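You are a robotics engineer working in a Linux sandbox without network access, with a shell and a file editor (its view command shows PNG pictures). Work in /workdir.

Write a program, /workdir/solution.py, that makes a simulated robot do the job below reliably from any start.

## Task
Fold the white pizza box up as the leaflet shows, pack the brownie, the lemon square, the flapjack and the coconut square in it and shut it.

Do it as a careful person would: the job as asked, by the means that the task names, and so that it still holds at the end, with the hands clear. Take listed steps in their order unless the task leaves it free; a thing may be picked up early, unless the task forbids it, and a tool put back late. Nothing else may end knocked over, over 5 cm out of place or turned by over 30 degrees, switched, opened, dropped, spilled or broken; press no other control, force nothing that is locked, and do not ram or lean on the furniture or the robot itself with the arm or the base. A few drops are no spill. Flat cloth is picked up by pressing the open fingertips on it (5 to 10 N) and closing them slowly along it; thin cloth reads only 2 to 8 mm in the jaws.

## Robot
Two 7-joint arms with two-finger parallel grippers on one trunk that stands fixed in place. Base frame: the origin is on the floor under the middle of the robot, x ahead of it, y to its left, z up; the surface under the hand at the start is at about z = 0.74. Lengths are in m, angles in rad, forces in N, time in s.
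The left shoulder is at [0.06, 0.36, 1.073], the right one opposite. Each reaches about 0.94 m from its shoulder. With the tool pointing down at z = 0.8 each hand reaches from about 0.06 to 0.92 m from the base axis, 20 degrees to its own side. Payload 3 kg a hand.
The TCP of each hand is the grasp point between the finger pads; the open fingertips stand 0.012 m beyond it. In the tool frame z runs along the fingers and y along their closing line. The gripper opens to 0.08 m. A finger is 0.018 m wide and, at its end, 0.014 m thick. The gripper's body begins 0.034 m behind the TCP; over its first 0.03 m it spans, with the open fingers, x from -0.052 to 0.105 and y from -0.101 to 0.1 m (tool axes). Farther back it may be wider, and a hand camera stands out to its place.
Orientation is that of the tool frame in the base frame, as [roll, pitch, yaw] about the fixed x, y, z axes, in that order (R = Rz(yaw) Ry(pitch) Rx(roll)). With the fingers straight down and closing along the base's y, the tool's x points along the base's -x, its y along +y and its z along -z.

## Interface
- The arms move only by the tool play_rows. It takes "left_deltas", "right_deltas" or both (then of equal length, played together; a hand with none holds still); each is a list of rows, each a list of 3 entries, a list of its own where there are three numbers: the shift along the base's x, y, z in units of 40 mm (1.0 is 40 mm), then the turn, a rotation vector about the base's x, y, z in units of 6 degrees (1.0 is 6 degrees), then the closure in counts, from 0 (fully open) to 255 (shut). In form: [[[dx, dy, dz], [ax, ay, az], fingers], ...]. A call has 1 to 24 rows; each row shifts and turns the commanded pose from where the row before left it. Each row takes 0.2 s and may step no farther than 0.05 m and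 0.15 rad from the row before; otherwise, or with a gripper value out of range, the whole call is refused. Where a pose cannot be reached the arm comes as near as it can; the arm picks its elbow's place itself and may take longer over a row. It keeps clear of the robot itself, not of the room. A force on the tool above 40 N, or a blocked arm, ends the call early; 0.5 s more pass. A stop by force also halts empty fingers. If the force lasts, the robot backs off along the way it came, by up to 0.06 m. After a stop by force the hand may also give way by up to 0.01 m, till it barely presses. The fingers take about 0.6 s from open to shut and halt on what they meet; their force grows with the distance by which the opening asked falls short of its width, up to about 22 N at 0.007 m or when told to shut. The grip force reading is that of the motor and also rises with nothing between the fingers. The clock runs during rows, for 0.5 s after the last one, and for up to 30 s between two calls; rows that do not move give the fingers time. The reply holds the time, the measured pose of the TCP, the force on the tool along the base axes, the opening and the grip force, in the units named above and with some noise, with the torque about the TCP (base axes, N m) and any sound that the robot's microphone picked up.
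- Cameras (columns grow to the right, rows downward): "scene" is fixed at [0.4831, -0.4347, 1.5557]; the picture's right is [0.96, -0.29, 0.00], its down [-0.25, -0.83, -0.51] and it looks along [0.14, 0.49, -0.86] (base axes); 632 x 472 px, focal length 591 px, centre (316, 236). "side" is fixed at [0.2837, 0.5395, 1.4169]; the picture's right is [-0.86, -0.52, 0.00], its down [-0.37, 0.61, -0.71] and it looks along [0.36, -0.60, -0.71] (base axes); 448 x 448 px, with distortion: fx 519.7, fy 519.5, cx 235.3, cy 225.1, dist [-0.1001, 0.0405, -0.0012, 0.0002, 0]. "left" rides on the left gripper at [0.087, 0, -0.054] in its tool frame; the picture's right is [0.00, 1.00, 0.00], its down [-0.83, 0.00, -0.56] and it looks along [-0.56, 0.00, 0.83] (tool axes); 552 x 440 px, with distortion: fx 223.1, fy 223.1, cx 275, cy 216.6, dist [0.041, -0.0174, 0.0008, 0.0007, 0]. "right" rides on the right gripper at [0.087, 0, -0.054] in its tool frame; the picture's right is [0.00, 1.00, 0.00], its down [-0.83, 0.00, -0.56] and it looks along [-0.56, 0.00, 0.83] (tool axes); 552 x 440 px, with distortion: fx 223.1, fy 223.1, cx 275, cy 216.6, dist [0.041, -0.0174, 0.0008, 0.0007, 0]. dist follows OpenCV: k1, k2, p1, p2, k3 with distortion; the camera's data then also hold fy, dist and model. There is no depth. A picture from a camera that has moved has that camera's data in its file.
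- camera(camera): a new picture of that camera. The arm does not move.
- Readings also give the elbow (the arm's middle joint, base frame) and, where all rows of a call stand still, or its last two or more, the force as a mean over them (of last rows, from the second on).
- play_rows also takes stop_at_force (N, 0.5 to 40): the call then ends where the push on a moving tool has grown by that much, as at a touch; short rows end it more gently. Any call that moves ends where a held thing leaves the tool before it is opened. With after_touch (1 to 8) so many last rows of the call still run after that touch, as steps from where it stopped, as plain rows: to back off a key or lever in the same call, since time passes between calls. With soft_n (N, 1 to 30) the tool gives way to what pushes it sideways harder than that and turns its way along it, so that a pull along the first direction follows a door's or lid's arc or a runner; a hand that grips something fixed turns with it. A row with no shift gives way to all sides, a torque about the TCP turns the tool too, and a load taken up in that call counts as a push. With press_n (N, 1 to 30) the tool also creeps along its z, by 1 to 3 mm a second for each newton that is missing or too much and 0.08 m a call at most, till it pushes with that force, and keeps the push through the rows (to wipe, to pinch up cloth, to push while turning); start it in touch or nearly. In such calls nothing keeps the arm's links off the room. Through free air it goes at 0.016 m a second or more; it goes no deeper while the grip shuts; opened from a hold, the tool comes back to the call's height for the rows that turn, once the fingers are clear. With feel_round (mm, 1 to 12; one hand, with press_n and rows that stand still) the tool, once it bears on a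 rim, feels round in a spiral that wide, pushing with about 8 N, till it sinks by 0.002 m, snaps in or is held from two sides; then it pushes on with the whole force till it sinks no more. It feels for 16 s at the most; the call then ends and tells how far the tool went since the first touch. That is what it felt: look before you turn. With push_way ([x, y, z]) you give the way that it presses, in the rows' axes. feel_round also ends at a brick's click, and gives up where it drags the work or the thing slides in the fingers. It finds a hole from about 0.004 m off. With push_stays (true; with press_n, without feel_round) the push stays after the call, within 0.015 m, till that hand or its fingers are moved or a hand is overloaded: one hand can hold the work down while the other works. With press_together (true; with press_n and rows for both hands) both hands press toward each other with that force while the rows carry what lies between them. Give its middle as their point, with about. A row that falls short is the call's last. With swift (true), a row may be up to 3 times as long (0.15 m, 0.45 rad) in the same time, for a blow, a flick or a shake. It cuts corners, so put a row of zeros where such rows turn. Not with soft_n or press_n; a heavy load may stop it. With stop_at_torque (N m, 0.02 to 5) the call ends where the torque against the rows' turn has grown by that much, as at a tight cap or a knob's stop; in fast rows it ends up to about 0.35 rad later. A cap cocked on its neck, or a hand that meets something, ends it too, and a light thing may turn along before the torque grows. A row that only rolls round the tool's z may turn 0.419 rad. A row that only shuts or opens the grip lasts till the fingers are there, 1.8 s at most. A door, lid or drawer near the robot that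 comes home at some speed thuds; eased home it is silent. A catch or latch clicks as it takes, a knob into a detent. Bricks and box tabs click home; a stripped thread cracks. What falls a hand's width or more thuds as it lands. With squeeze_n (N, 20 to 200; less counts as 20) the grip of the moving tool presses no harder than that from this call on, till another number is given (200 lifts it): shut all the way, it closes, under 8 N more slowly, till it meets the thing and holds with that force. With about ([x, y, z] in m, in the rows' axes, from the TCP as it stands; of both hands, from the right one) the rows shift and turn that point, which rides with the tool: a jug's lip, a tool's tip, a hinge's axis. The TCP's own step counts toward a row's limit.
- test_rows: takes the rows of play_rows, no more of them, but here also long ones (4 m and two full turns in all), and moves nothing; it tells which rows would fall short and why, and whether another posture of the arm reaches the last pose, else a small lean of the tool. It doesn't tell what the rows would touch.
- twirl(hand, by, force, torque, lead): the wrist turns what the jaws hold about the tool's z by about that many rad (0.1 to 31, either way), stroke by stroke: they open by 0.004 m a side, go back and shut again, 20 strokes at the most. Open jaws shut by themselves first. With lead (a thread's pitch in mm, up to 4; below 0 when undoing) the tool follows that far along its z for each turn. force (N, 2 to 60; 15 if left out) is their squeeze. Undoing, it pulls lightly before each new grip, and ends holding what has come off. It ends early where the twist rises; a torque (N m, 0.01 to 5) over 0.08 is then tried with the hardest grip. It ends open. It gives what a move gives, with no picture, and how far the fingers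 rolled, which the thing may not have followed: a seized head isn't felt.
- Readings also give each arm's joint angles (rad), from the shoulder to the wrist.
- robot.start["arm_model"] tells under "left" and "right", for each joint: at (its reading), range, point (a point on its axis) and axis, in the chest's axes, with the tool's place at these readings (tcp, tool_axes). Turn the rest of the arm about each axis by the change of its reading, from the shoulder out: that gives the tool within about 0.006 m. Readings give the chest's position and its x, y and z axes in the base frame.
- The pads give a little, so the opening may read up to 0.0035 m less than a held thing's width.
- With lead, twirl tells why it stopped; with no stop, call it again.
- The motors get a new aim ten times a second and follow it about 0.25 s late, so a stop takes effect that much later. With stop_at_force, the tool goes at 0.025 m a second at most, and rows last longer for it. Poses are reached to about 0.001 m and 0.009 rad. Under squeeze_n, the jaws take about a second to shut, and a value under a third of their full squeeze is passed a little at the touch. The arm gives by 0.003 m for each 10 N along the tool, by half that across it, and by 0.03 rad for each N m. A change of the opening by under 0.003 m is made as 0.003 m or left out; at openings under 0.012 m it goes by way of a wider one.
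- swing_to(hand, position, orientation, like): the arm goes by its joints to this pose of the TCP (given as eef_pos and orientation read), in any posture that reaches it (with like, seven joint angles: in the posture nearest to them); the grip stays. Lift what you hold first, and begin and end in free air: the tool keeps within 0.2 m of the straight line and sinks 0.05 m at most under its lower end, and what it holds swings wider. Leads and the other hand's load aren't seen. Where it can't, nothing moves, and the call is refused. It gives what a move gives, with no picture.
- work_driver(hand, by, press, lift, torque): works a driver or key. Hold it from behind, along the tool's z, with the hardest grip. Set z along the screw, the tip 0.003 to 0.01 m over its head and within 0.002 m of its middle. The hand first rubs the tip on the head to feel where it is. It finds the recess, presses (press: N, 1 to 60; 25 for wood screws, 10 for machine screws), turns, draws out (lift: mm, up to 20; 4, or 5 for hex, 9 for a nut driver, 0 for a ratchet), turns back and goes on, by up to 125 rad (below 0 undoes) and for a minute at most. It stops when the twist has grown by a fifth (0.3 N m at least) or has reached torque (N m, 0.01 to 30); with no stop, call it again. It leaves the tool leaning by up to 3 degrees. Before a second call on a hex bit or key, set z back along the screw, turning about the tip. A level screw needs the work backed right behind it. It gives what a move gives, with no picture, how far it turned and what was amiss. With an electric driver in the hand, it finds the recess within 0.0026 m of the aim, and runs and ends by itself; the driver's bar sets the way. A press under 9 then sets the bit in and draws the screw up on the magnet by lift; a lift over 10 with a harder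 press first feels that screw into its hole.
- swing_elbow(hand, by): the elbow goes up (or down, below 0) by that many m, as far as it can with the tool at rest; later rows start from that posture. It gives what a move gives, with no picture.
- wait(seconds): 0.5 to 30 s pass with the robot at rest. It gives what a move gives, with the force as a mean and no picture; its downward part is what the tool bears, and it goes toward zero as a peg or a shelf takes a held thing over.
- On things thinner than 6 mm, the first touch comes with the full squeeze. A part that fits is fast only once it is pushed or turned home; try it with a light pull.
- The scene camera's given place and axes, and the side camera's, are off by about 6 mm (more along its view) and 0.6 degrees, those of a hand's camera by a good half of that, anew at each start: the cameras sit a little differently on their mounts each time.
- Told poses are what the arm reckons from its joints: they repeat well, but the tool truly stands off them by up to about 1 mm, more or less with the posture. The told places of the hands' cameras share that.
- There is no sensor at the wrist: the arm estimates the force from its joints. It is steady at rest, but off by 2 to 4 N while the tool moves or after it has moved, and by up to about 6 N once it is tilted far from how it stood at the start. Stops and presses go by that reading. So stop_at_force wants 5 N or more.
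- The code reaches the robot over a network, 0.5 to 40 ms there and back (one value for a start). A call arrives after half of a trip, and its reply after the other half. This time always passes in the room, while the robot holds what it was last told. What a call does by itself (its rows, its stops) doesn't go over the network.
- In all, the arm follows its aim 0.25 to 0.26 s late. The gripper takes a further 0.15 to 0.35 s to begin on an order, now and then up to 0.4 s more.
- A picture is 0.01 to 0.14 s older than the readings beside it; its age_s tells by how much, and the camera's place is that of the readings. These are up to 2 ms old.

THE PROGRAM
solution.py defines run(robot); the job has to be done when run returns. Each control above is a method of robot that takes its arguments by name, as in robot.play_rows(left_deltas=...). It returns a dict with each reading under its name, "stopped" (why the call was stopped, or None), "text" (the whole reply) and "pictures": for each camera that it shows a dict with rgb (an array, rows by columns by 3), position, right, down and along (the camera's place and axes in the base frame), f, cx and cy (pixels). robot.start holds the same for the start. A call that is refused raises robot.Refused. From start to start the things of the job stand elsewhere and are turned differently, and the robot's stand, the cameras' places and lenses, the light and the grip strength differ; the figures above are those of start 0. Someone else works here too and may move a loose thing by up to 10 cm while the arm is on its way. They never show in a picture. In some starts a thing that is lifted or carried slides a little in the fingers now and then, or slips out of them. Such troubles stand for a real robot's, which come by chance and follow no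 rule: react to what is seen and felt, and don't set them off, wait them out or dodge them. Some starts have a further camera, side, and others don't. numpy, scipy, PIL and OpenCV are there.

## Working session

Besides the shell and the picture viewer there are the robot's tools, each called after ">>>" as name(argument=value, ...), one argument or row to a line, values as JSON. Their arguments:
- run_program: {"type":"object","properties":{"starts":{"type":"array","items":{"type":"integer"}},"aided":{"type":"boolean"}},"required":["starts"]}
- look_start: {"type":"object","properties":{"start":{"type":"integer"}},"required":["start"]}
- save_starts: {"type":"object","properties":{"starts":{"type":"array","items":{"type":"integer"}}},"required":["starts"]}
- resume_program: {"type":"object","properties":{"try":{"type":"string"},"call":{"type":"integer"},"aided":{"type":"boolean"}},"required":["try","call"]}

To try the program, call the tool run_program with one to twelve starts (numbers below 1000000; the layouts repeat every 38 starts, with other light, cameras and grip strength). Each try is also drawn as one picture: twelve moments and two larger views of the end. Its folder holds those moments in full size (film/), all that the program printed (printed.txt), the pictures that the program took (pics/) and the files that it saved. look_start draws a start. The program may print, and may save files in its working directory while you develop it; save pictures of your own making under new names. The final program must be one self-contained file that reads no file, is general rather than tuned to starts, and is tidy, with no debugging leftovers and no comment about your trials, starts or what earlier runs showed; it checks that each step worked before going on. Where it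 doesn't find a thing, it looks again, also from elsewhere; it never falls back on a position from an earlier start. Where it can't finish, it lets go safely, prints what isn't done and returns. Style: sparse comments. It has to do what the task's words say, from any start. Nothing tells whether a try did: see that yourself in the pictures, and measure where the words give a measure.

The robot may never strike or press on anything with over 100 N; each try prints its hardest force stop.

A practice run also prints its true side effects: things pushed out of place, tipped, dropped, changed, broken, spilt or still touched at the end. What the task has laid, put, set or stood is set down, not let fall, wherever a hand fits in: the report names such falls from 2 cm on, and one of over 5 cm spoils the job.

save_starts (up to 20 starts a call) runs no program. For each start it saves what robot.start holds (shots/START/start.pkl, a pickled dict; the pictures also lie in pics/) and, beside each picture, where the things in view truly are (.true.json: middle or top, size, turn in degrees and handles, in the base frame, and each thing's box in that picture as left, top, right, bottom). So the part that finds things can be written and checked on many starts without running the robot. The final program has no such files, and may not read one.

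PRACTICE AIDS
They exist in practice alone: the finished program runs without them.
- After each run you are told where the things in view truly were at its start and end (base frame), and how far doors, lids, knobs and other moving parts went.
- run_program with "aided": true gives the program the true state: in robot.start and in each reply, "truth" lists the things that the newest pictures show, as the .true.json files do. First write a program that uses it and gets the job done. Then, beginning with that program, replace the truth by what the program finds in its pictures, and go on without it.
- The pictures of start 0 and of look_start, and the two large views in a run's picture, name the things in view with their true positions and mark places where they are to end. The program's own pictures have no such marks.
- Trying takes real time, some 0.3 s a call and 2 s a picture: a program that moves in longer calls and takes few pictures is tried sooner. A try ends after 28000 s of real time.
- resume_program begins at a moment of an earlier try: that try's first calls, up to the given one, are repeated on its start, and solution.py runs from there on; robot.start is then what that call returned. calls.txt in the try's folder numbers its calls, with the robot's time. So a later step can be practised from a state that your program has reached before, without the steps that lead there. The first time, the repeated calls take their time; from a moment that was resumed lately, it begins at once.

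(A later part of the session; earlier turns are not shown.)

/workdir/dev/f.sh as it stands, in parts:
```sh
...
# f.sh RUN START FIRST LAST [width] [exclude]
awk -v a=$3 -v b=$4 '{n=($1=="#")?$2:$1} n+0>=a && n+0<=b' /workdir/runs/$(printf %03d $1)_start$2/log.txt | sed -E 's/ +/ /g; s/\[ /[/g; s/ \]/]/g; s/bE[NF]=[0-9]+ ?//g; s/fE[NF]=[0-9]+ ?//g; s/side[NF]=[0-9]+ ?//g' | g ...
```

```bash
cd /workdir; cat src/core.py
```

```text
import contextlib
import itertools
import re

import cv2
import numpy as np
from scipy import ndimage, optimize
from scipy.spatial.transform import Rotation

# The work frame has its origin on the table under the middle of the box's floor,
# X away from the robot, Y toward the box's front wall and Z up.
EX, EY, EZ = np.eye(3)
CARD = 0.003
TIP = 0.012
FINGER = 0.014
GIVE, DRIFT = 0.00055, 0.00016
SHOULDERS = {'left': np.array([0.06, 0.36, 1.073]), 'right': np.array([0.06, -0.36, 1.073])}
FRONT, BACK = 'front hand', 'back hand'
SHUT, OPEN = 255, 0
ROWS = 24


class Trouble(Exception):
    """A step that could not be done."""


def vec(*values):
    return np.array(values, float)


def cos(degrees):
    return np.cos(np.radians(degrees))


def sin(degrees):
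    return np.sin(np.radians(degrees))


def turn(axis, degrees):
    return Rotation.from_rotvec(np.asarray(axis) * np.radians(degrees)).as_matrix()


def counts(opening):
    return int(np.clip(round(255 * (1 - opening / 0.08)), 0, 255))


def posture(camera, toward=EX, lean=0.0):
    """Fingers down, hand camera on the side `camera`, wrist leaning `toward`."""
    upright = np.column_stack([camera, np.cross(-EZ, camera), -EZ])
    return turn(np.cross(EZ, toward), lean) @ upright


def arm_of(hand, mirrored):
    return 'left' if (hand == FRONT) != mirrored else 'right'


def outer_side(hand):
    return EY if hand == FRONT else -EY


def heading(hand, axes):
    """How far a hand is turned from having its camera on the near side; a wrist turns farther outward than inward."""
    side = outer_side(hand)[1]
    return side * ((side * np.degrees(np.arctan2(-axes[0, 1], axes[1, 1])) + 230) % 360 - 230)


def arm_pose(model, joints):
    """The TCP, the tool's axes and the axis of the elbow at these joint angles, in the chest's frame."""
    spin, shift, axes = np.eye(3), np.zeros(3), []
    for point, axis, change in zip(np.array(model['point']), np.array(model['axis']), joints - model['at']):
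        own = Rotation.from_rotvec(axis * change).as_matrix()
        spin, shift = spin @ own, shift + spin @ (point - own @ point)
        axes.append(spin @ axis)
    return shift + spin @ model['tcp'], spin @ model['tool_axes'], axes[3]


def swivelled(model, joints, tilt):
    """The joint angles that keep the tool's pose and tilt the axis of the elbow by this angle."""
    tcp, axes, _ = arm_pose(model, joints)

    def misses(angles):
        new_tcp, new_axes, elbow = arm_pose(model, angles)
        return np.concatenate([3 * (new_tcp - tcp), (new_axes - axes).ravel(), [elbow[2] - sin(tilt)]])

    return optimize.least_squares(misses, [-0.9, 0.5, 1.3, 1.9, -0.4, 1.1, 0.0], bounds=np.transpose(model['range'])).x


def stop_row(stopped):
    row = re.search(r'row (\d+)', stopped or '')
    return max(int(row.group(1)), 1) if row else ROWS


class Hands:
    """Moves the midpoint between the fingertips, in the work frame."""

    def __init__(self, robot):
        self.robot = robot
        self.reply = robot.start
        self.aims = {arm: self.measured(arm) for arm in ('left', 'right')}
        self.grips = {arm: counts(self.reply[arm + '_opening']) for arm in self.aims}
        self.clicks, self.pressing = 0, {}
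        self.set_frame(np.zeros(3), 0.0, False)

    def set_frame(self, origin, yaw, mirrored):
        self.origin, self.yaw, self.mirrored = np.array(origin, float), yaw, mirrored
        self.flip = np.diag([1.0, -1.0 if mirrored else 1.0, 1.0])
        self.axes = turn(EZ, yaw) @ self.flip
        self.arm = {hand: arm_of(hand, mirrored) for hand in (FRONT, BACK)}

    def measured(self, arm):
        return (np.array(self.reply[arm + '_eef_pos']),
                Rotation.from_euler('xyz', self.reply[arm + '_orientation']).as_matrix())

    def to_work(self, tcp, axes):
        return self.axes.T @ (tcp + TIP * axes[:, 2] - self.origin), self.axes.T @ axes @ self.flip

    def to_base(self, tip, axes):
        axes = self.axes @ axes @ self.flip
        return self.origin + self.axes @ tip - TIP * axes[:, 2], axes

    def aim(self, hand):
        return self.to_work(*self.aims[self.arm[hand]])

    def at(self, hand):
        return self.to_work(*self.measured(self.arm[hand]))

    def force(self, hand):
        return self.axes.T @ np.array(self.reply[self.arm[hand] + '_force'])

    def read(self, hand, what):
        return self.reply[self.arm[hand] + '_' + what]

    def track(self, hand, points, step, swing=8.0):
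        """Base-frame (tcp, axes, grip) for each row through points of (tip[, axes[, grip]])."""
        tip, axes = self.aim(hand)
        grip, rows = self.grips[self.arm[hand]], []
        for point in points:
            new_tip, new_axes, new_grip = (*point, None, None)[:3]
            new_axes = axes if new_axes is None else new_axes
            grip = grip if new_grip is None else new_grip
            yaw = heading(hand, new_axes) - heading(hand, axes)
            tilt = Rotation.from_matrix(turn(EZ, -yaw) @ new_axes @ axes.T).as_rotvec(degrees=True)
            angle = np.linalg.norm(tilt + yaw * EZ)
            count = max(1, int(np.ceil(max(np.linalg.norm(new_tip - tip) / step, angle / swing) - 1e-6)))
            for part in np.arange(1, count + 1) / count:
                between = turn(EZ, yaw * part) @ turn(tilt, part) @ axes
                rows.append((*self.to_base(tip + (new_tip - tip) * part, between), grip))
            tip, axes = new_tip, new_axes
        return rows

    def deltas(self, arm, rows):
        tcp, axes = self.aims[arm]
        out = []
        for new_tcp, new_axes, grip in rows:
            spin = Rotation.from_matrix(new_axes @ axes.T).as_rotvec(degrees=True)
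            out.append([((new_tcp - tcp) / 0.04).tolist(), (spin / 6).tolist(), int(grip)])
            tcp, axes = new_tcp, new_axes
        return out

    def play(self, paths, step=0.045, free=False, carrying=False, **options):
        """Plays a path for each hand; tells whether a touch ended it."""
        tracks = {self.arm[hand]: self.track(hand, points, step) for hand, points in paths.items()}
        length = max(map(len, tracks.values()))
        for rows in tracks.values():
            rows += rows[-1:] * (length - len(rows))
        first, leaving = 0, [self.pressing.pop(hand) for hand in paths if hand in self.pressing]
        while first < length:
            parts = {arm: rows[first:first + ROWS] for arm, rows in tracks.items()}
            self.reply = self.robot.play_rows(
                **{arm + '_deltas': self.deltas(arm, rows) for arm, rows in parts.items()}, **options)
            stopped = self.reply['stopped']
            self.clicks += (self.reply.get('heard') or '').count('click')
            for arm, rows in parts.items():
                self.update_aim(arm, rows, stopped, free)
            self.log(paths)
            short = re.search(r'.*out of reach\D*(\d*).*', self.reply['text'])
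            if short:
                self.aims.update({arm: self.measured(arm) for arm in parts})
                if not re.search(r'short by 0\.0(0[0-3])? m and 0\.0([0-3]\d*)? rad', short.group()):
                    raise Trouble(short.group())
            if not stopped:
                first += int(short.group(1)) if short else ROWS
            elif 'as was asked' in stopped:
                return True
            elif 'left the tool' in stopped and not carrying:
                first += stop_row(stopped)
            else:
                pressing, self.pressing = self.pressing, {}
                self.aims = {arm: self.measured(arm) for arm in self.aims}
                if not leaving or first + stop_row(stopped) > 4:
                    raise Trouble(stopped)
                # The jolt as a pressing hand comes off can stop both arms.
                for hand, force in pressing.items():
                    self.press(hand, force)
                return self.play(paths, step, free, carrying, **options)
        return False

    def update_aim(self, arm, rows, stopped, free):
        tcp, axes = self.measured(arm)
        goal, goal_axes, self.grips[arm] = rows[:stop_row(stopped)][-1]
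        if stopped and 'as was asked' in stopped:
            way = goal - self.aims[arm][0]
            self.aims[arm] = goal + way * ((tcp - goal) @ way) / max(way @ way, 1e-12), goal_axes
        elif stopped or np.linalg.norm(tcp - goal) > 0.02:
            self.aims[arm] = tcp, axes
        elif free:
            # In free air the reading corrects what stops have left of error in the aim.
            share = 1.0 if np.linalg.norm(tcp - goal) > 0.0012 else 0.5
            slip = Rotation.from_matrix(axes @ goal_axes.T).as_rotvec()
            self.aims[arm] = goal + share * (tcp - goal), Rotation.from_rotvec(slip / 2).as_matrix() @ goal_axes
        else:
            self.aims[arm] = goal, goal_axes

    def log(self, paths):
        pass

    def follow(self, hand, points, **options):
        return self.play({hand: points}, **options)

    def shift(self, hand, by, grip=None, **options):
        return self.follow(hand, [(self.aim(hand)[0] + by, None, grip)], **options)

    def touch(self, hand, by, force=5.0, step=0.002):
        return self.shift(hand, by, step=max(step, np.linalg.norm(by) / 23), stop_at_force=force)

    def outward(self, hand, point):
        """The level direction from a hand's shoulder to a point."""
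        way = (point - self.axes.T @ (SHOULDERS[self.arm[hand]] - self.origin)) * vec(1, 1, 0)
        return way / np.linalg.norm(way)

    def drift(self, hand):
        """A pressing arm slides away from its shoulder; this shift, for each newton, takes that back."""
        return -DRIFT * self.outward(hand, self.aim(hand)[0])

    def press(self, hand, force):
        """Presses down, and goes on pressing till the hand is moved."""
        arm, height = self.arm[hand], self.at(hand)[0][2]
        back = max(force - self.force(hand)[2], 0) * self.drift(hand)
        self.follow(hand, [(self.aim(hand)[0] + part * back,) for part in (0.4, 0.8, 1.0)],
                    press_n=force, push_way=[0, 0, -1], push_stays=True)
        self.aims[arm][0][2] = self.measured(arm)[0][2] - GIVE * force
        if self.force(hand)[2] < force / 2 or self.at(hand)[0][2] < height - 0.009:
            raise Trouble(f'the {hand} finds nothing firm to press on')
        self.pressing[hand] = force

    def route(self, hand, tip, axes, grip=None, height=0.085):
        """Up, across at `height`, and down to the pose."""
        here = self.aim(hand)[0]
        points = [(vec(*here[:2], height),)] if here[2] < height - 0.003 else []
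        points.append((vec(*tip[:2], max(height, tip[2])), axes, grip))
        return points + ([(tip,)] if tip[2] < height else [])

    def travel(self, goals, height=0.085):
        """Takes each hand through free air to its goal of (tip, axes[, grip])."""
        routes = {hand: self.route(hand, *goal, height=height) for hand, goal in goals.items()}
        for hand, other in itertools.permutations(goals, 2):
            # A hand that is where the other one is bound for leaves first.
            now, then = (np.linalg.norm((tip - goals[other][0])[:2]) for tip in (self.aim(hand)[0], goals[hand][0]))
            if len(routes) > 1 and now < min(then - 0.03, 0.2):
                self.follow(hand, routes.pop(hand), free=True)
        self.play(routes, free=True)
        for limit in (0.0012, 0.004):
            off = {hand: [goal] for hand, goal in goals.items()
                   if np.linalg.norm(self.at(hand)[0] - goal[0]) > limit}
            if off and limit > 0.002:
                raise Trouble(f'the {next(iter(off))} does not reach its place')
            if off:
                self.play(off, free=True)

    def withdraw(self, height=0.1):
        """Lets go of the card and takes the hands straight up."""
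        for hand in (BACK, FRONT) * 2:
            (tip, axes), opening = self.at(hand), self.read(hand, 'opening')
            if tip[2] < height - 0.02:
                self.aims[self.arm[hand]] = self.measured(self.arm[hand])
                grip = counts(opening + 0.02) if 0.001 < opening < 0.012 else None
                with contextlib.suppress(Trouble):
                    self.follow(hand, [(tip, axes, grip), (vec(*tip[:2], height),)], step=0.012, free=True)

    def reaches(self, hand, poses):
        rows = self.deltas(self.arm[hand], self.track(hand, poses, 0.5, 40.0))
        return 'fall short' not in self.robot.test_rows(**{self.arm[hand] + '_deltas': rows})['text']

    def spread_elbow(self, hand, tilt):
        """Swings the elbow outward by this angle, so that the forearm leaves the other arm room."""
        arm = self.arm[hand]
        model, outward = self.robot.start['arm_model'][arm], 1 if arm == 'right' else -1
        for extra in (0, 7, -5):
            joints = np.array(self.read(hand, 'joint angles'))
            if abs(outward * arm_pose(model, joints)[2][2] - sin(tilt)) < sin(9) and joints[1] > 0:
                return
            with contextlib.suppress(self.robot.Refused):
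                self.reply = self.robot.swing_to(hand=arm, position=list(self.read(hand, 'eef_pos')),
                                                 orientation=list(self.read(hand, 'orientation')),
                                                 like=swivelled(model, joints, outward * (tilt + extra)).tolist())
                self.aims[arm] = self.measured(arm)

    def wait(self, seconds):
        self.reply = self.robot.wait(seconds=seconds)
```

```bash
cd /workdir; cat src/debug.py; cat src/aid.py
```

```text
import pickle
np.set_printoptions(precision=1, suppress=True, linewidth=200)
SHORT = {'lid flap':'flap','lid':'lid','right lid wing':'wingN','left lid wing':'wingF','right back ear':'bEN','left back ear':'bEF','right front ear':'fEN','left front ear':'fEF','inner wall':'inner','wall top':'top','front wall':'front','back wall':'back','right side':'sideN','left side':'sideF'}
LOOK = []
DEV = {}
LOG = open('log.txt', 'w', buffering=1)
def state(s, L=None):
    out = ''
    for t in (L or s.reply).get('truth', []):
        n = t['name'].replace('white pizza box','').strip()
        if n == '': out = 'box%s %d t%d '%(np.round(s.axes.T@(np.array(t['centre'])-s.origin)*1000).astype(int), t['yaw'], t['tilt']) + out
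        elif n in SHORT and abs(t['now']) > 0.5: out += ('%s=%.'+str(DEV.get('digits',0))+'f ')%(SHORT[n], t['now'])
    return out
def _log(s, paths):
    import inspect
    L = s.reply
    who = [f.function for f in inspect.stack()[2:8] if f.function not in ('follow','shift','travel','play','run','<module>','_run_code','_run_module_as_main','touch')][:2]
    extra = [l for l in L['text'].split('\n') if l.split(':')[0] not in L and 'joints allow a turn' not in l]
    snd = {k:v for k,v in L.items() if re.search('sound|heard|hear|short', k)}
    print(s.robot.n, '%.0fs'%L['t'], '/'.join(who), *['%s%s e%s F%s o%.1f'%(h[0].upper(), s.at(h)[0]*1000, (s.at(h)[0]-s.aim(h)[0])*1000, s.force(h), s.read(h,'opening')*1000) for h in paths], *['(%s z%.1f F%s)'%(h[0], s.at(h)[0][2]*1000, np.round(s.force(h)).astype(int)) for h in (FRONT,BACK) if h not in paths],
          ('TOUCH' if 'as was asked' in L['stopped'] else L['stopped'][:200]) if L['stopped'] else '', extra or '', snd or '', state(s), file=LOG)
Hands.log = _log
class Counted:
    def __init__(s, robot): s.r = robot; s.n = 0; s.start = robot.start; s.Refused = robot.Refused
    def __getattr__(s, k):
        def f(**kw):
            s.n += 1
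            return getattr(s.r, k)(**kw)
        return f
def note(h, *a):
    if LOOK: snap(h, *LOOK)
    print('#', h.robot.n, *a, state(h), file=LOG)
def snap(h, *cams):
    for c in cams: r = h.robot.camera(camera=h.arm.get(c, c))
    if 'truth' in r: h.reply = dict(h.reply, truth=r['truth'])
    return r['pictures'][h.arm.get(c, c)]
def true_frame(h):
    t = [t for t in h.reply['truth'] if t['name'] == 'white pizza box'][0]
    yaw = (t['yaw'] + 360) % 360 - 180
    mirrored = abs(yaw) > 90
    h.set_frame([*t['centre'][:2], 0.74], t['yaw'] if mirrored else yaw, mirrored)
def resume(robot):
    robot = Counted(robot)
    if 'left_opening' not in robot.start: robot.start = robot.wait(seconds=0.5)
    h = Hands(robot)
    if any(t["name"] == "white pizza box" for t in h.reply["truth"]): true_frame(h)
    for arm in h.aims:
        fz = h.reply[arm+'_force'][2]
        if fz > 7: h.aims[arm] = h.aims[arm][0]-GIVE*fz*EZ, h.aims[arm][1]
    return h
def guarded(f):
    def run(robot):
        import traceback
        h = resume(robot)
        try: f(h)
        except Exception: tb=traceback.format_exc(); print(re.findall(r'line (\d+), in (\w+)',tb)[1:], tb.split('\n')[-2], file=LOG); print(tb.split('\n')[-2])
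        note(h, 'end')
    return run


import copy
NAMES={'lid flap':'flap','lid':'lid','right lid wing':'near wing','left lid wing':'far wing','right back ear':'near back ear','left back ear':'far back ear','right front ear':'near front ear','left front ear':'far front ear','inner wall':'inner','wall top':'top','front wall':'front','back wall':'back','right side':'near side','left side':'far side'}
TRUTH = {}
MODEL = {'left': {'at': [0.04625, 0.04328, 0.06248, 2.01586, -0.00227, 1.08263, 0.10926], 'range': [[-2.86234, 2.86234], [-1.72788, 1.72788], [-2.86234, 2.86234], [0.10472, 3.03687], [-2.86234, 2.86234], [-0.57596, 3.12414], [-3.64774, 2.07694]], 'point': [[0.06, 0.36, 0.0], [0.06, 0.36, 0.0], [0.0736, 0.3594, 0.3157], [0.1556, 0.3504, 0.3121], [0.5311, 0.3091, 0.2049], [0.5311, 0.3091, 0.2049], [0.6186, 0.2994, 0.0979]], 'axis': [[0.0, 0.0, -1.0], [0.0462, 0.9989, 0.0], [-0.0432, 0.002, -0.9991], [0.1085, 0.9941, -0.0027], [-0.8778, 0.0971, 0.4691], [0.1096, 0.994, -0.0007], [0.0002, 0.0007, 1.0]], 'slides': [False, False, False, False, False, False, False], 'tcp': [0.6186, 0.2993, -0.0021], 'tool_axes': [[-1.0, 0.0006, 0.0002], [0.0006, 1.0, -0.0007], [-0.0002, -0.0007, -1.0]]}, 'right': {'at': [0.18064, -0.15917, 0.08482, 2.47261, 0.01937, 0.82781, 0.25272], 'range': [[-2.86234, 2.86234], [-1.72788, 1.72788], [-2.86234, 2.86234], [0.10472, 3.03687], [-2.86234, 2.86234], [-0.57596, 3.12414], [-3.64774, 2.07694]], 'point': [[0.06, -0.36, 0.0], [0.06, -0.36, 0.0], [0.0107, -0.369, 0.312], [0.0893, -0.3475, 0.325], [0.4168, -0.2616, 0.126], [0.4168, -0.2616, 0.126], [0.502, -0.2397, 0.0189]], 'axis': [[0.0, 0.0, 1.0], [-0.1797, 0.9837, 0.0], [-0.1559, -0.0285, 0.9874], [-0.2613, 0.9652, -0.0134], [0.7131, 0.1837, -0.6766], [-0.2487, 0.9686, 0.0008], [-0.0004, 0.0008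, -1.0]], 'slides': [False, False, False, False, False, False, False], 'tcp': [0.502, -0.2396, -0.0811], 'tool_axes': [[-1.0, 0.0014, 0.0004], [0.0014, 1.0, 0.0008], [-0.0004, 0.0008, -1.0]]}}
def truth_state():
    b=TRUTH['white pizza box']; yaw=(b['yaw']+360)%360-180; m=abs(yaw)>90; A={}
    for n,t in TRUTH.items():
        k=NAMES.get(n.replace('white pizza box ',''))
        if k and m: k=k.replace('near','#').replace('far','near').replace('#','far')
        if k: A[k]=t['now']
    return vec(*b['centre'][:2],b['yaw'] if m else yaw),m,A
def keep(**kw):
    with open('shots.pkl','ab') as f: pickle.dump(kw,f)
class DevJob(Job):
    rescue = False
    def __init__(s, robot):
        robot = Counted(robot)
        if 'left_opening' not in robot.start: robot.start = robot.wait(seconds=0.5)
        robot.start = dict(robot.start); robot.start.setdefault('arm_model', MODEL)
        Job.__init__(s, robot)
        for t in robot.start.get('truth', []): TRUTH[t['name']] = t
        h = s.hands
        for arm in h.aims:
            fz = h.reply[arm+'_force'][2]
            if fz > 7: h.aims[arm] = h.aims[arm][0]-GIVE*fz*EZ, h.aims[arm][1]
        camera = robot.camera
        def seen(**kw):
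            r = camera(**kw)
            for t in r.get('truth', []): TRUTH[t['name']] = t
            p = r['pictures'][kw['camera']]
            import inspect
            keep(kind='shot', n=robot.n, cam=kw['camera'], pic={k:v for k,v in p.items() if k!='rgb'}, truth=dict(TRUTH), box=copy.deepcopy(vars(s.box)),
                 opening=h.reply.get(kw['camera']+'_opening'), tool={a: h.measured(a) for a in ('left','right')}, who=[f.function for f in inspect.stack()[1:8]])
            if 'truth' in r: h.reply = dict(h.reply, truth=list(TRUTH.values()))
            return r
        robot.camera = seen
    def compare(s, tag, share):
        if TRUTH:
            tp, m, A = truth_state()
            e = (s.box.place - tp) * [1e3, 1e3, 1]
            bad = {k: '%.0f/%.0f' % (s.box.angles[k], v) for k, v in A.items() if abs(s.box.angles[k] - v) > 4}
            print('# %d %s %.0fs share %.2f err' % (s.robot.n, tag, s.hands.reply['t'], share), e, bad, [round(np.degrees(np.arcsin(arm_pose(MODEL[a], np.array(s.hands.reply[a+'_joint angles']))[2][2]))*(1 if a=='right' else -1)) for a in ('left','right')], file=LOG)
            if s.rescue and (np.abs(e).max() > 3 or m != s.box.mirrored):
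                print('# RESCUE', file=LOG); s.box.place, s.box.mirrored = tp, m; s.box.angles.update({k: v*(abs(v)>3) for k, v in A.items()}); s.adopt()
        else: print('# %d %s %.0fs share %.2f' % (s.robot.n, tag, s.hands.reply['t'], share), s.box.place*[1e3,1e3,1], {k: round(v) for k, v in s.box.angles.items() if v}, file=LOG)
        keep(kind='state', n=s.robot.n, box=vars(s.box), cakes=s.room.cakes, low=np.packbits(s.room.low), unpacked=s.unpacked)
    def check_cake(s, name, misfit):
        t = TRUTH.get(name)
        if not t: return
        p = s.box.to_work(vec(*t['centre']))*1000
        if misfit is None: print('# %d CAKE %s at' % (s.robot.n, name[:5]), p, 'tilt', t['tilt'], 'hand', *[s.hands.at(h)[0]*1000 for h in (FRONT,BACK) if s.hands.at(h)[0][2]<.15], file=LOG)
        else:
            foot, yaw = s.room.cakes[name]
            print('# %d CAKE %s at' % (s.robot.n, name[:5]), p, 'tilt', t['tilt'], 'err', (foot+0.011*EZ-vec(*t['centre']))*1000, round((yaw-t['yaw']+45)%90-45), 'misfit %.1f' % (misfit*1000), file=LOG)
        keep(kind='state', n=s.robot.n, box=vars(s.box), cakes=s.room.cakes, low=np.packbits(s.room.low), unpacked=s.unpacked)
    def find_blank(s):
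        r = Job.find_blank(s); s.compare('BLANK', r); return r
    def look(s, *a, **k):
        r = Job.look(s, *a, **k); s.compare('LOOK %s' % [list(o[0])[0] for o in a], r); return r
    def restore(s, text):
        import base64, zlib
        d = pickle.loads(zlib.decompress(base64.b64decode(text)))
        vars(s.box).update(d['box']); s.room.cakes = d['cakes']; s.unpacked = d['unpacked']
        s.room.low = np.unpackbits(d['low'])[:s.room.low.size].reshape(s.room.low.shape) > 0; s.adopt()
def guarded(f):
    def run(robot):
        import traceback
        j = DevJob(robot)
        try: f(j)
        except Exception: tb=traceback.format_exc(); print('# EXC', re.findall(r'line (\d+), in (\w+)',tb)[1:], tb.split('\n')[-2], file=LOG); print(tb.split('\n')[-2][:150])
        note(j.hands, 'end')
    return run
```

```bash
cd /workdir; awk -v a=86 -v b=135 '{n=($1=="#")?$2:$1} n+0>=a && n+0<=b' runs/083_start59/log.txt | sed -E 's/ +/ /g; s/\[ /[/g; s/ \]/]/g; s/bE[NF]=[0-9]+ ?//g' | cut -c1-260
```

```text
86 159s push_side/raise_sides B[51.1 -83.4 70.2] e[-0. 0. 0.] F[-0. -0.3 -1.5] o79.6 (f z46.4 F[-4 5 17]) box[0 -1 2] 180 t0 fEN=91 sideN=92 sideF=50 fEF=88 
87 160s push_side/raise_sides B[51.4 -82.4 67.7] e[0.1 0.3 0.3] F[-0.5 0. -2.] o79.6 (f z46.4 F[-4 3 15]) box[0 -1 2] 180 t0 fEN=91 sideN=92 sideF=50 fEF=88 
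88 163s push_side/raise_sides B[2.8 -83.1 46.1] e[3.1 -0.1 4.3] F[6.9 -0. 9.3] o79.0 (f z46.4 F[-4 3 17]) box[-1 -2 1] 179 t0 fEN=91 sideN=92 fEF=88 sideF=92 
89 164s press/push_side B[2.5 -83.1 45.7] e[5.7 0.8 3.9] F[11. -0.8 26.2] o79.0 (f z46.4 F[-4 3 17]) box[-1 -2 1] 179 t0 fEN=91 sideN=92 fEF=88 sideF=92 
# 89 sides box[-1 -2 1] 179 t0 fEN=91 sideN=92 fEF=88 sideF=92 
90 167s roll_front/make_tray F[0.2 165.1 11.9] e[0. 0. -0.] F[2.3 0.8 -0.2] o50.3 (b z45.7 F[5 -2 29]) box[-2 -2 1] 179 t0 fEN=91 fEF=88 sideF=92 sideN=92 
91 168s roll_front/make_tray F[-0.2 167.3 8.6] e[-0.1 0.3 -0.3] F[2.3 -0.3 1.4] o50.3 (b z45.7 F[6 -2 28]) box[-2 -2 1] 179 t0 fEN=91 fEF=88 sideF=92 sideN=92 
92 170s lift_edge/roll_front F[1. 160.3 2.6] e[1. 2.7 1.6] F[0.1 7.7 8.2] o51.1 (b z45.7 F[6 -2 28]) box[-2 -2 1] 179 t0 fEF=88 fEN=91 sideF=92 sideN=92 
93 172s lift_edge/roll_front F[0.6 132.4 49.4] e[0.6 1.9 0.7] F[2.8 6.5 1.1] o50.9 (b z45.7 F[4 -3 29]) box[-3 -2 1] 179 t0 inner=21 top=30 front=10 fEF=88 fEN=91 sideF=92 sideN=92 
94 174s roll_front/make_tray F[0.5 170.2 63.6] e[0.5 -0.3 -0.1] F[0.4 2. 0.4] o50.3 (b z45.6 F[4 0 28]) box[-3 -2 1] 179 t0 inner=6 top=10 sideF=92 fEF=88 fEN=91 sideN=92 
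# 94 inner lifted box[-3 -2 1] 179 t0 inner=6 top=10 sideF=92 fEF=88 fEN=91 sideN=92 
95 176s roll_front/make_tray F[0.6 205.1 6.4] e[0.3 0.2 0.2] F[1.8 1.2 0.4] o0.0 (b z45.6 F[4 0 28]) box[-3 -2 1] 179 t0 inner=6 top=10 sideF=92 sideN=92 fEF=88 fEN=91 
96 178s roll_front/make_tray F[0.4 164.2 54.6] e[0.4 0.2 0.1] F[1. 2.9 0.6] o34.2 (b z45.6 F[4 -1 28]) box[-3 -2 1] 179 t0 inner=18 top=49 front=21 fEN=91 fEF=88 sideF=92 sideN=92 
# 96 half rolled box[-3 -2 1] 179 t0 inner=18 top=49 front=21 fEN=91 fEF=88 sideF=92 sideN=92 
97 180s roll_front/make_tray F[0.3 85.1 50.9] e[0.3 -0.9 1.1] F[0.1 1.6 4.5] o50.3 (b z45.6 F[4 0 28]) box[-3 -2 1] 179 t0 top=68 inner=19 front=80 fEF=89 fEN=91 sideF=92 sideN=92 
98 182s roll_front/make_tray F[0.6 72.8 43.5] e[0.6 3.8 0.5] F[-1.8 12.4 4.9] o37.0 (b z45.7 F[4 -1 28]) box[-3 -2 1] 179 t0 top=87 inner=15 front=82 fEF=89 fEN=89 sideF=92 sideN=92 
99 183s roll_front/make_tray F[1.4 69.8 34.2] e[1.4 -0.1 0.] F[1.8 5.1 1.1] o35.5 (b z45.8 F[3 -1 28]) TOUCH box[-3 -3 1] 179 t0 top=89 inner=31 front=85 fEF=90 fEN=90 sideF=92 sideN=92 
# 99 blocked box[-3 -3 1] 179 t0 top=89 inner=31 front=85 fEF=90 fEN=90 sideF=92 sideN=92 
100 185s roll_front/make_tray F[-0.3 84.5 50.7] e[-0.3 -1.5 0.8] F[0.6 0.2 -0.4] o49.6 (b z45.7 F[3 -1 28]) box[-3 -3 1] 179 t0 top=87 inner=22 front=85 fEF=90 fEN=90 back=1 sideF=92 sideN=92 
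101 186s roll_front/make_tray F[0.9 68.4 43.5] e[0.9 2.4 0.5] F[3.4 12.4 0.7] o37.2 (b z45.6 F[3 -1 27]) box[-3 -3 1] 179 t0 top=74 inner=22 front=89 fEF=90 fEN=90 sideF=92 sideN=92 
102 188s roll_front/make_tray F[2. 67.1 36.7] e[2. -0.2 0.1] F[2. 6.2 1.2] o36.5 (b z45.8 F[2 -2 28]) TOUCH box[-3 -3 1] 179 t0 top=83 inner=28 front=90 fEF=91 fEN=91 sideF=92 sideN=92 
# 102 blocked box[-3 -3 1] 179 t0 top=83 inner=28 front=90 fEF=91 fEN=91 sideF=92 sideN=92 
103 190s roll_front/make_tray F[0.4 84.4 49.4] e[0.4 -1.6 -0.4] F[1.6 0.5 -0.4] o49.6 (b z45.9 F[2 -2 28]) box[-3 -3 1] 179 t0 top=82 front=90 inner=16 fEF=90 fEN=90 sideF=92 sideN=92 
104 192s roll_front/make_tray F[0.1 67.5 42.7] e[0.1 3.5 -0.3] F[-1.4 14.1 1.2] o37.2 (b z45.9 F[3 -2 27]) box[-3 -3 1] 179 t0 top=80 inner=14 front=90 fEF=90 fEN=90 sideF=92 sideN=92 
105 193s roll_front/make_tray F[2. 66.2 31.2] e[2. 2.2 4.2] F[2.6 9.5 12.8] o36.9 (b z45.9 F[3 -3 27]) box[-3 -3 1] 179 t0 top=87 inner=32 front=91 fEF=92 fEN=92 sideF=92 sideN=92 
106 195s roll_front/make_tray F[0.2 71.1 12.7] e[0. 0. 0.] F[3.2 -1.8 -1.] o28.1 (b z45.9 F[2 -2 28]) stopped in row 5 (left hand): the held thing left the tool; the commanded pose is now the measured one box[-3 -3 1] 179 t0 inner=54 front=90 top=98 fEF=91 fEN
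# 106 rolled box[-3 -3 1] 179 t0 inner=54 front=90 top=98 fEF=91 fEN=91 sideF=92 sideN=92 
107 196s make_tray/attempt B[0.6 -83.6 62.9] e[0. -0. 0.] F[-0.9 0.2 -1.2] o79.6 (f z12.9 F[1 1 0]) box[-3 -2 1] 179 t0 inner=54 front=90 top=98 fEF=90 fEN=90 sideF=91 sideN=91 
108 198s move/latch F[1. 77.2 12.3] e[1. -1. 3.3] F[-1.3 0. 9.6] o23.2 (b z62.9 F[0 -1 -1]) box[-2 1 1] 179 t0 inner=62 front=89 top=96 fEF=90 fEN=90 sideF=90 sideN=90 
109 200s move/latch F[1.6 82.5 12.9] e[1.6 0.3 3.9] F[-0.9 2.6 7.5] o20.3 (b z62.9 F[0 0 -1]) box[-1 5 1] 180 t0 inner=74 front=89 top=88 fEF=90 fEN=90 sideF=89 sideN=89 
110 201s move/latch F[1.7 82.4 13.] e[1.7 -0.8 4.5] F[3.1 -1.4 9.6] o20.1 (b z62.9 F[0 0 -1]) box[-1 5 1] 180 t0 inner=79 front=90 top=84 fEF=91 fEN=91 sideF=89 sideN=89 
111 202s move/latch F[1.7 82.5 13.] e[1.7 -0.7 4.5] F[3. -1.2 9.7] o19.9 (b z62.9 F[0 0 -1]) box[-1 5 1] 180 t0 inner=81 front=90 top=83 fEF=91 fEN=91 sideF=89 sideN=89 
112 204s move/latch F[1.7 82.6 13.] e[1.7 -0.6 4.5] F[2.9 -1. 9.7] o19.6 (b z62.9 F[0 0 -1]) box[-1 5 1] 180 t0 inner=82 front=90 top=82 fEF=91 fEN=91 sideF=89 sideN=89 
113 205s move/latch F[1.7 82.7 13.] e[1.7 -0.5 4.5] F[2.8 -0.8 9.7] o19.4 (b z62.9 F[0 0 -1]) box[-1 5 1] 180 t0 inner=83 front=90 top=81 fEF=92 fEN=92 sideF=89 sideN=89 
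114 206s move/latch F[1.7 82.8 13.] e[1.7 -0.4 4.5] F[2.8 -0.4 10.1] o19.2 (b z62.9 F[0 0 -1]) box[-1 5 1] 180 t0 inner=84 front=90 top=80 fEF=92 fEN=92 sideF=88 sideN=88 
115 207s move/latch F[1.7 82.8 13.] e[1.7 -0.4 7.] F[-1.1 3.4 15.4] o19.0 (b z63.0 F[0 0 -1]) box[-1 5 1] 180 t0 inner=86 front=91 top=79 fEF=92 fEN=92 sideF=88 sideN=88 
116 209s move/bear_down F[1.7 82.9 13.] e[4. -2.2 14.8] F[1.1 2.5 29.6] o18.6 (b z63.2 F[0 0 -1]) box[-1 5 1] 180 t0 inner=87 front=91 top=78 fEF=92 fEN=92 sideF=88 sideN=88 
117 210s move/bear_down F[1.8 83.1 12.9] e[4.6 -2.5 16.6] F[2. 1.8 33.] o18.4 (b z63.2 F[0 0 -1]) box[-1 5 1] 180 t0 inner=88 front=90 top=78 fEF=92 fEN=92 sideF=88 sideN=88 
118 211s move/latch F[1.8 83.1 12.9] e[1.8 -0.1 9.9] F[-0.6 3.5 20.5] o18.2 (b z63.1 F[0 -1 -1]) box[-1 5 1] 180 t0 inner=89 front=91 top=77 fEF=92 fEN=92 sideF=88 sideN=88 
119 212s move/bear_down F[1.8 83.2 12.9] e[3.4 -1.4 15.6] F[0.3 3.2 31.7] o18.1 (b z63.2 F[-1 -1 -1]) box[-1 5 1] 180 t0 inner=89 front=91 top=77 fEF=92 fEN=92 sideF=88 sideN=88 
120 215s move/latch F[1.5 83.4 12.3] e[1.5 0.2 3.8] F[1.9 2.3 10.2] o9.1 (b z62.9 F[0 0 -1]) box[-1 0 1] 180 t0 front=90 inner=110 top=70 fEF=90 fEN=90 sideF=88 sideN=88 
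121 216s move/latch F[1.2 83.9 6.8] e[1.2 0.7 0.8] F[2. 1.8 3.7] o15.6 (b z62.9 F[0 0 -1]) box[-1 4 1] 180 t0 front=89 inner=99 top=73 fEF=90 fEN=90 sideF=88 sideN=88 
122 217s move/bear_down F[1.2 84. 6.5] e[4.9 -2.4 13.2] F[5.8 -0.5 29.8] o15.4 (b z63.0 F[0 0 -1]) box[-1 4 1] 180 t0 front=89 inner=99 top=73 fEF=90 fEN=90 sideF=88 sideN=88 
123 218s move/bear_down F[1.2 84. 6.5] e[5.4 -2.7 15.] F[6.9 -1. 33.8] o15.4 (b z63.1 F[0 0 -1]) box[-1 4 1] 180 t0 front=89 inner=99 top=73 fEF=90 fEN=90 sideF=88 sideN=88 
124 220s move/latch F[1.4 83.4 6.7] e[1.4 0.2 3.7] F[2.2 1.4 11.4] o14.1 (b z62.9 F[-1 0 -1]) box[0 2 1] -180 t0 front=89 inner=102 top=71 fEF=90 fEN=90 sideF=88 sideN=88 
125 221s move/bear_down F[1.4 83.4 6.7] e[4.1 -2.1 13.2] F[1.6 2.2 29.7] o14.1 (b z63.1 F[-1 0 -1]) box[0 2 2] -180 t0 front=89 inner=102 top=71 fEF=90 fEN=90 sideF=88 sideN=88 
126 222s move/bear_down F[1.4 83.3 6.6] e[4.7 -2.6 14.9] F[3.7 0.5 30.8] o13.9 (b z63.1 F[-1 0 -1]) box[0 2 2] -180 t0 front=89 inner=103 top=71 fEF=90 fEN=90 sideF=88 sideN=88 
127 223s move/bear_down F[1.4 83.4 6.6] e[5.1 -2.9 16.2] F[2.2 1.9 35.] o13.9 (b z63.2 F[-1 0 -1]) box[0 2 2] -180 t0 front=89 inner=103 top=71 fEF=90 fEN=90 sideF=88 sideN=88 
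128 225s move/latch F[0.3 84.4 7.9] e[0.3 1.2 -0.6] F[1.9 0.5 1.7] o11.2 (b z62.8 F[-1 0 -1]) box[-1 1 4] -180 t2 front=90 inner=108 top=70 fEF=90 fEN=90 back=-2 sideF=88 sideN=88 
129 226s move/latch F[0.5 84.4 7.9] e[0.5 1.2 -0.6] F[2. 0.5 1.6] o10.8 (b z62.8 F[-1 0 -1]) box[-1 1 5] -180 t2 front=90 inner=108 top=70 fEF=90 fEN=90 back=-2 sideF=88 sideN=88 
130 228s move/latch F[0.6 83.6 7.2] e[0.6 0.4 1.2] F[2.2 2.1 4.6] o11.8 (b z62.9 F[-1 0 -1]) box[-1 1 1] -180 t0 front=90 inner=109 top=70 fEF=90 fEN=90 sideF=88 sideN=88 
131 229s move/bear_down F[1.1 83.4 6.8] e[4.7 -2.8 13.1] F[2.2 1.3 28.2] o11.8 (b z63.1 F[-1 0 -1]) box[-1 1 2] -180 t0 front=90 inner=108 top=70 fEF=90 fEN=90 sideF=88 sideN=88 
132 230s move/bear_down F[1.1 83.4 6.8] e[5.4 -3.4 15.6] F[5.7 0.3 29.7] o11.8 (b z63.1 F[-1 0 -1]) box[-1 1 2] -180 t0 front=90 inner=108 top=70 fEF=90 fEN=90 sideF=88 sideN=88 
133 231s move/bear_down F[1. 83.6 6.8] e[5.8 -3.7 17.4] F[5.6 0.1 33.5] o11.8 (b z63.1 F[-1 0 -1]) box[-1 1 2] -180 t0 front=90 inner=108 top=71 fEF=90 fEN=90 sideF=88 sideN=88 
134 233s move/latch F[1.5 83.1 7.] e[1.5 -0.1 4.] F[0.9 2.5 7.6] o10.6 (b z62.9 F[-1 0 -1]) box[0 0 1] -180 t0 front=90 inner=108 top=70 fEF=90 fEN=90 sideF=88 sideN=88 
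135 234s move/bear_down F[1.7 83. 6.8] e[4.9 -2.9 14.9] F[2. 1.2 28.] o10.8 (b z63.1 F[-1 0 -1]) box[0 0 2] -180 t0 front=90 inner=108 top=70 fEF=90 fEN=90 sideF=88 sideN=88 
```

```bash
cd /workdir; for d in runs/082_* runs/083_* runs/079_*; do echo "$d $(grep -E '^# .*(half rolled|rolled|clicks|blocked)' $d/log.txt | sed -E 's/bE[NF]=[0-9]+ ?//g; s/box\[[^]]*\] [-0-9]+ t[0-9]+//; s/sideN=|sideF=//g; s/fE[NF]=/e/g; s/ +/ /g; s/^# [0-9]+ //' | head -6 | tr '\n' '|' | cut -c1-330)"; done
```

```text
runs/082_start101 half rolled inner=18 top=47 front=21 e90 e88 92 92 |blocked top=86 inner=35 front=85 e90 e90 92 92 |rolled inner=56 front=89 top=97 e90 e90 92 92 |clicks 2 top=86 inner=93 front=89 e90 e90 89 89 |
runs/082_start43 half rolled inner=45 top=18 front=25 e90 e88 92 92 |rolled front=90 inner=136 top=17 e90 e90 92 92 |clicks 2 top=80 inner=99 front=90 e90 e90 89 89 |
runs/082_start44 half rolled inner=18 top=49 front=20 e88 e91 92 92 |rolled inner=55 front=88 top=94 e90 e90 92 92 |clicks 2 top=89 inner=90 front=89 e90 e90 89 89 |
runs/082_start46 half rolled inner=48 top=16 front=25 e91 e88 92 92 |rolled front=90 inner=138 top=15 e90 e91 92 92 |clicks 2 top=80 inner=99 front=90 e90 e90 89 89 |
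runs/082_start51 half rolled inner=23 top=43 front=22 e91 e88 92 92 |rolled inner=64 front=88 top=90 e90 e90 92 92 |clicks 2 top=80 inner=99 front=90 e90 e90 89 89 |
runs/082_start53 half rolled inner=48 top=15 front=26 e88 e91 92 92 |rolled front=91 inner=139 top=14 e90 e91 92 92 |clicks 2 top=80 inner=99 front=90 e90 e90 89 89 |
runs/082_start54 half rolled inner=24 top=46 front=18 e90 e89 92 92 |rolled inner=72 front=88 top=85 e90 e90 92 92 |clicks 2 top=82 inner=97 front=90 e90 e90 89 89 |
runs/082_start56 half rolled inner=53 top=13 front=25 e88 e93 92 92 |rolled front=91 inner=136 top=14 e90 e92 92 92 |clicks 2 top=81 inner=98 front=90 e90 e90 89 89 |
runs/082_start57 half rolled inner=37 top=26 front=26 e92 e89 92 92 |rolled front=90 inner=86 top=71 e90 e90 92 92 |clicks 2 top=83 inner=96 front=89 e90 e90 89 89 |
runs/082_start58 half rolled inner=51 top=20 front=19 e91 e88 92 92 |rolled front=90 inner=136 top=19 e91 e90 92 92 |clicks 2 top=78 inner=101 front=90 e90 e90 89 89 |
runs/082_start76 half rolled inner=39 top=25 front=25 e90 e88 92 92 |rolled inner=88 front=90 top=68 e90 e90 92 92 |clicks 2 top=85 inner=94 front=89 e90 e90 89 89 |
runs/082_start83 half rolled inner=44 top=17 front=28 e91 e88 92 92 |rolled front=90 inner=134 top=17 e90 e91 92 92 |clicks 2 top=82 inner=97 front=89 e90 e90 89 89 |
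runs/083_start105 half rolled inner=43 top=21 front=25 e91 e88 92 92 |rolled front=90 inner=134 top=21 e91 e90 92 92 |clicks 2 top=82 inner=96 front=89 e90 e90 89 89 |
runs/083_start44 half rolled inner=47 top=15 front=27 e89 e93 92 92 |rolled front=90 inner=135 top=16 e90 e91 92 92 |clicks 2 top=82 inner=97 front=89 e90 e90 89 89 |
runs/083_start46 half rolled inner=50 top=16 front=24 e91 e88 92 92 |rolled front=90 inner=138 top=14 e91 e90 92 92 |clicks 2 top=79 inner=100 front=90 e90 e90 89 89 |
runs/083_start59 half rolled inner=18 top=49 front=21 e91 e88 92 92 |blocked top=89 inner=31 front=85 e90 e90 92 92 |blocked top=83 inner=28 front=90 e91 e91 92 92 |rolled inner=54 front=90 top=98 e91 e91 92 92 |clicks 0 top=70 inner=109 front=90 e90 e90 88 88 |half rolled top=55 inner=64 front=41 e100 e100 92 92 |
runs/083_start60 half rolled inner=40 top=30 front=18 e90 92 e88 92 |rolled front=88 inner=75 top=82 e90 e90 92 92 |clicks 2 top=85 inner=94 front=89 e90 e90 89 89 |
runs/083_start61 half rolled inner=48 top=18 front=24 e94 e88 92 92 |rolled front=91 inner=132 top=19 e92 e90 92 92 |clicks 2 top=81 inner=98 front=90 e90 e90 89 89 |
runs/083_start62 half rolled inner=16 top=48 front=21 e88 e90 92 92 |rolled front=88 inner=68 top=89 e90 e90 92 92 |clicks 2 top=85 inner=94 front=89 e90 e90 89 89 |
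runs/083_start64 half rolled inner=46 top=17 front=25 e93 e89 92 92 |rolled front=91 inner=134 top=18 e90 e92 92 92 |clicks 2 top=79 inner=100 front=90 e90 e90 89 89 |
runs/083_start65 half rolled inner=16 top=47 front=22 e91 e88 92 92 |blocked top=85 inner=38 front=85 e90 e90 92 92 |blocked top=84 inner=34 front=90 e90 e90 92 92 |rolled front=90 inner=56 top=98 e90 e90 92 92 |clicks 2 top=89 inner=90 front=89 e90 e90 89 89 |
runs/083_start68 half rolled inner=19 top=44 front=23 e90 e89 92 92 |rolled inner=57 front=89 top=98 e90 e90 92 92 |clicks 2 top=89 inner=90 front=89 e90 e90 89 89 |
runs/083_start69 half rolled inner=18 top=45 front=23 e91 e88 92 92 |rolled inner=78 front=88 top=78 e90 e90 92 92 |clicks 2 top=88 inner=92 front=89 e90 e90 89 89 |
runs/083_start70 half rolled inner=49 top=21 front=20 e89 e88 92 92 |rolled front=90 inner=136 top=19 e90 e90 92 92 |clicks 2 top=78 inner=100 front=90 e90 e90 89 89 |
runs/079_start39 half rolled inner=43 top=20 front=26 e92 e88 92 92 |rolled front=91 inner=132 top=20 e92 e90 92 92 |clicks 2 top=81 inner=98 front=90 e90 e90 89 89 |
runs/079_start40 half rolled inner=32 top=34 front=22 e90 e88 92 92 |rolled inner=57 front=89 top=98 e90 e90 92 92 |clicks 2 top=88 inner=91 front=89 e90 e90 89 89 |
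runs/079_start41 half rolled inner=45 top=18 front=26 e90 e88 92 92 |rolled front=90 inner=136 top=17 e90 e90 92 92 |clicks 2 top=80 inner=99 front=90 e90 e90 89 89 |
runs/079_start42 half rolled inner=20 top=48 front=19 e89 e88 92 92 |rolled inner=72 front=88 top=83 e90 e90 92 92 |clicks 2 top=88 inner=91 front=89 e90 e90 89 89 |
runs/079_start47 half rolled inner=48 top=15 front=25 e92 e88 92 92 |rolled front=90 inner=137 top=15 e90 e91 92 92 |clicks 2 top=79 inner=100 front=90 e90 e90 89 89 |
runs/079_start48 half rolled inner=18 top=45 front=23 e91 e90 92 92 |rolled inner=70 front=88 top=86 e90 e90 92 92 |clicks 2 top=88 inner=91 front=89 e90 e90 89 89 |
runs/079_start49 half rolled inner=45 top=19 front=24 e90 e88 92 92 |rolled front=90 inner=136 top=19 e90 e90 92 92 |clicks 2 top=83 inner=96 front=89 e90 e90 89 89 |
runs/079_start50 half rolled inner=35 top=25 front=27 e88 e91 92 92 |rolled front=90 inner=86 top=70 e90 e90 92 92 |clicks 2 top=82 inner=97 front=89 e90 e90 89 89 |
runs/079_start52 half rolled inner=46 top=17 front=27 e88 e90 92 92 |rolled front=90 inner=137 top=16 e90 e90 92 92 |clicks 2 top=80 inner=99 front=90 e90 e90 89 89 |
runs/079_start55 half rolled inner=23 top=40 front=24 e88 e91 92 92 |rolled inner=69 front=88 top=85 e90 e90 92 92 |clicks 2 top=81 inner=98 front=90 e90 e90 89 89 |
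runs/079_start63 half rolled inner=22 top=41 front=23 e91 e88 92 92 |rolled inner=56 front=89 top=98 e90 e90 92 92 |clicks 2 top=88 inner=91 front=89 e90 e90 89 89 |
runs/079_start66 half rolled inner=50 top=18 front=21 e90 e88 92 92 |rolled front=90 inner=137 top=18 e90 e90 92 92 |clicks 2 top=79 inner=100 front=90 e90 e90 89 89 |
```

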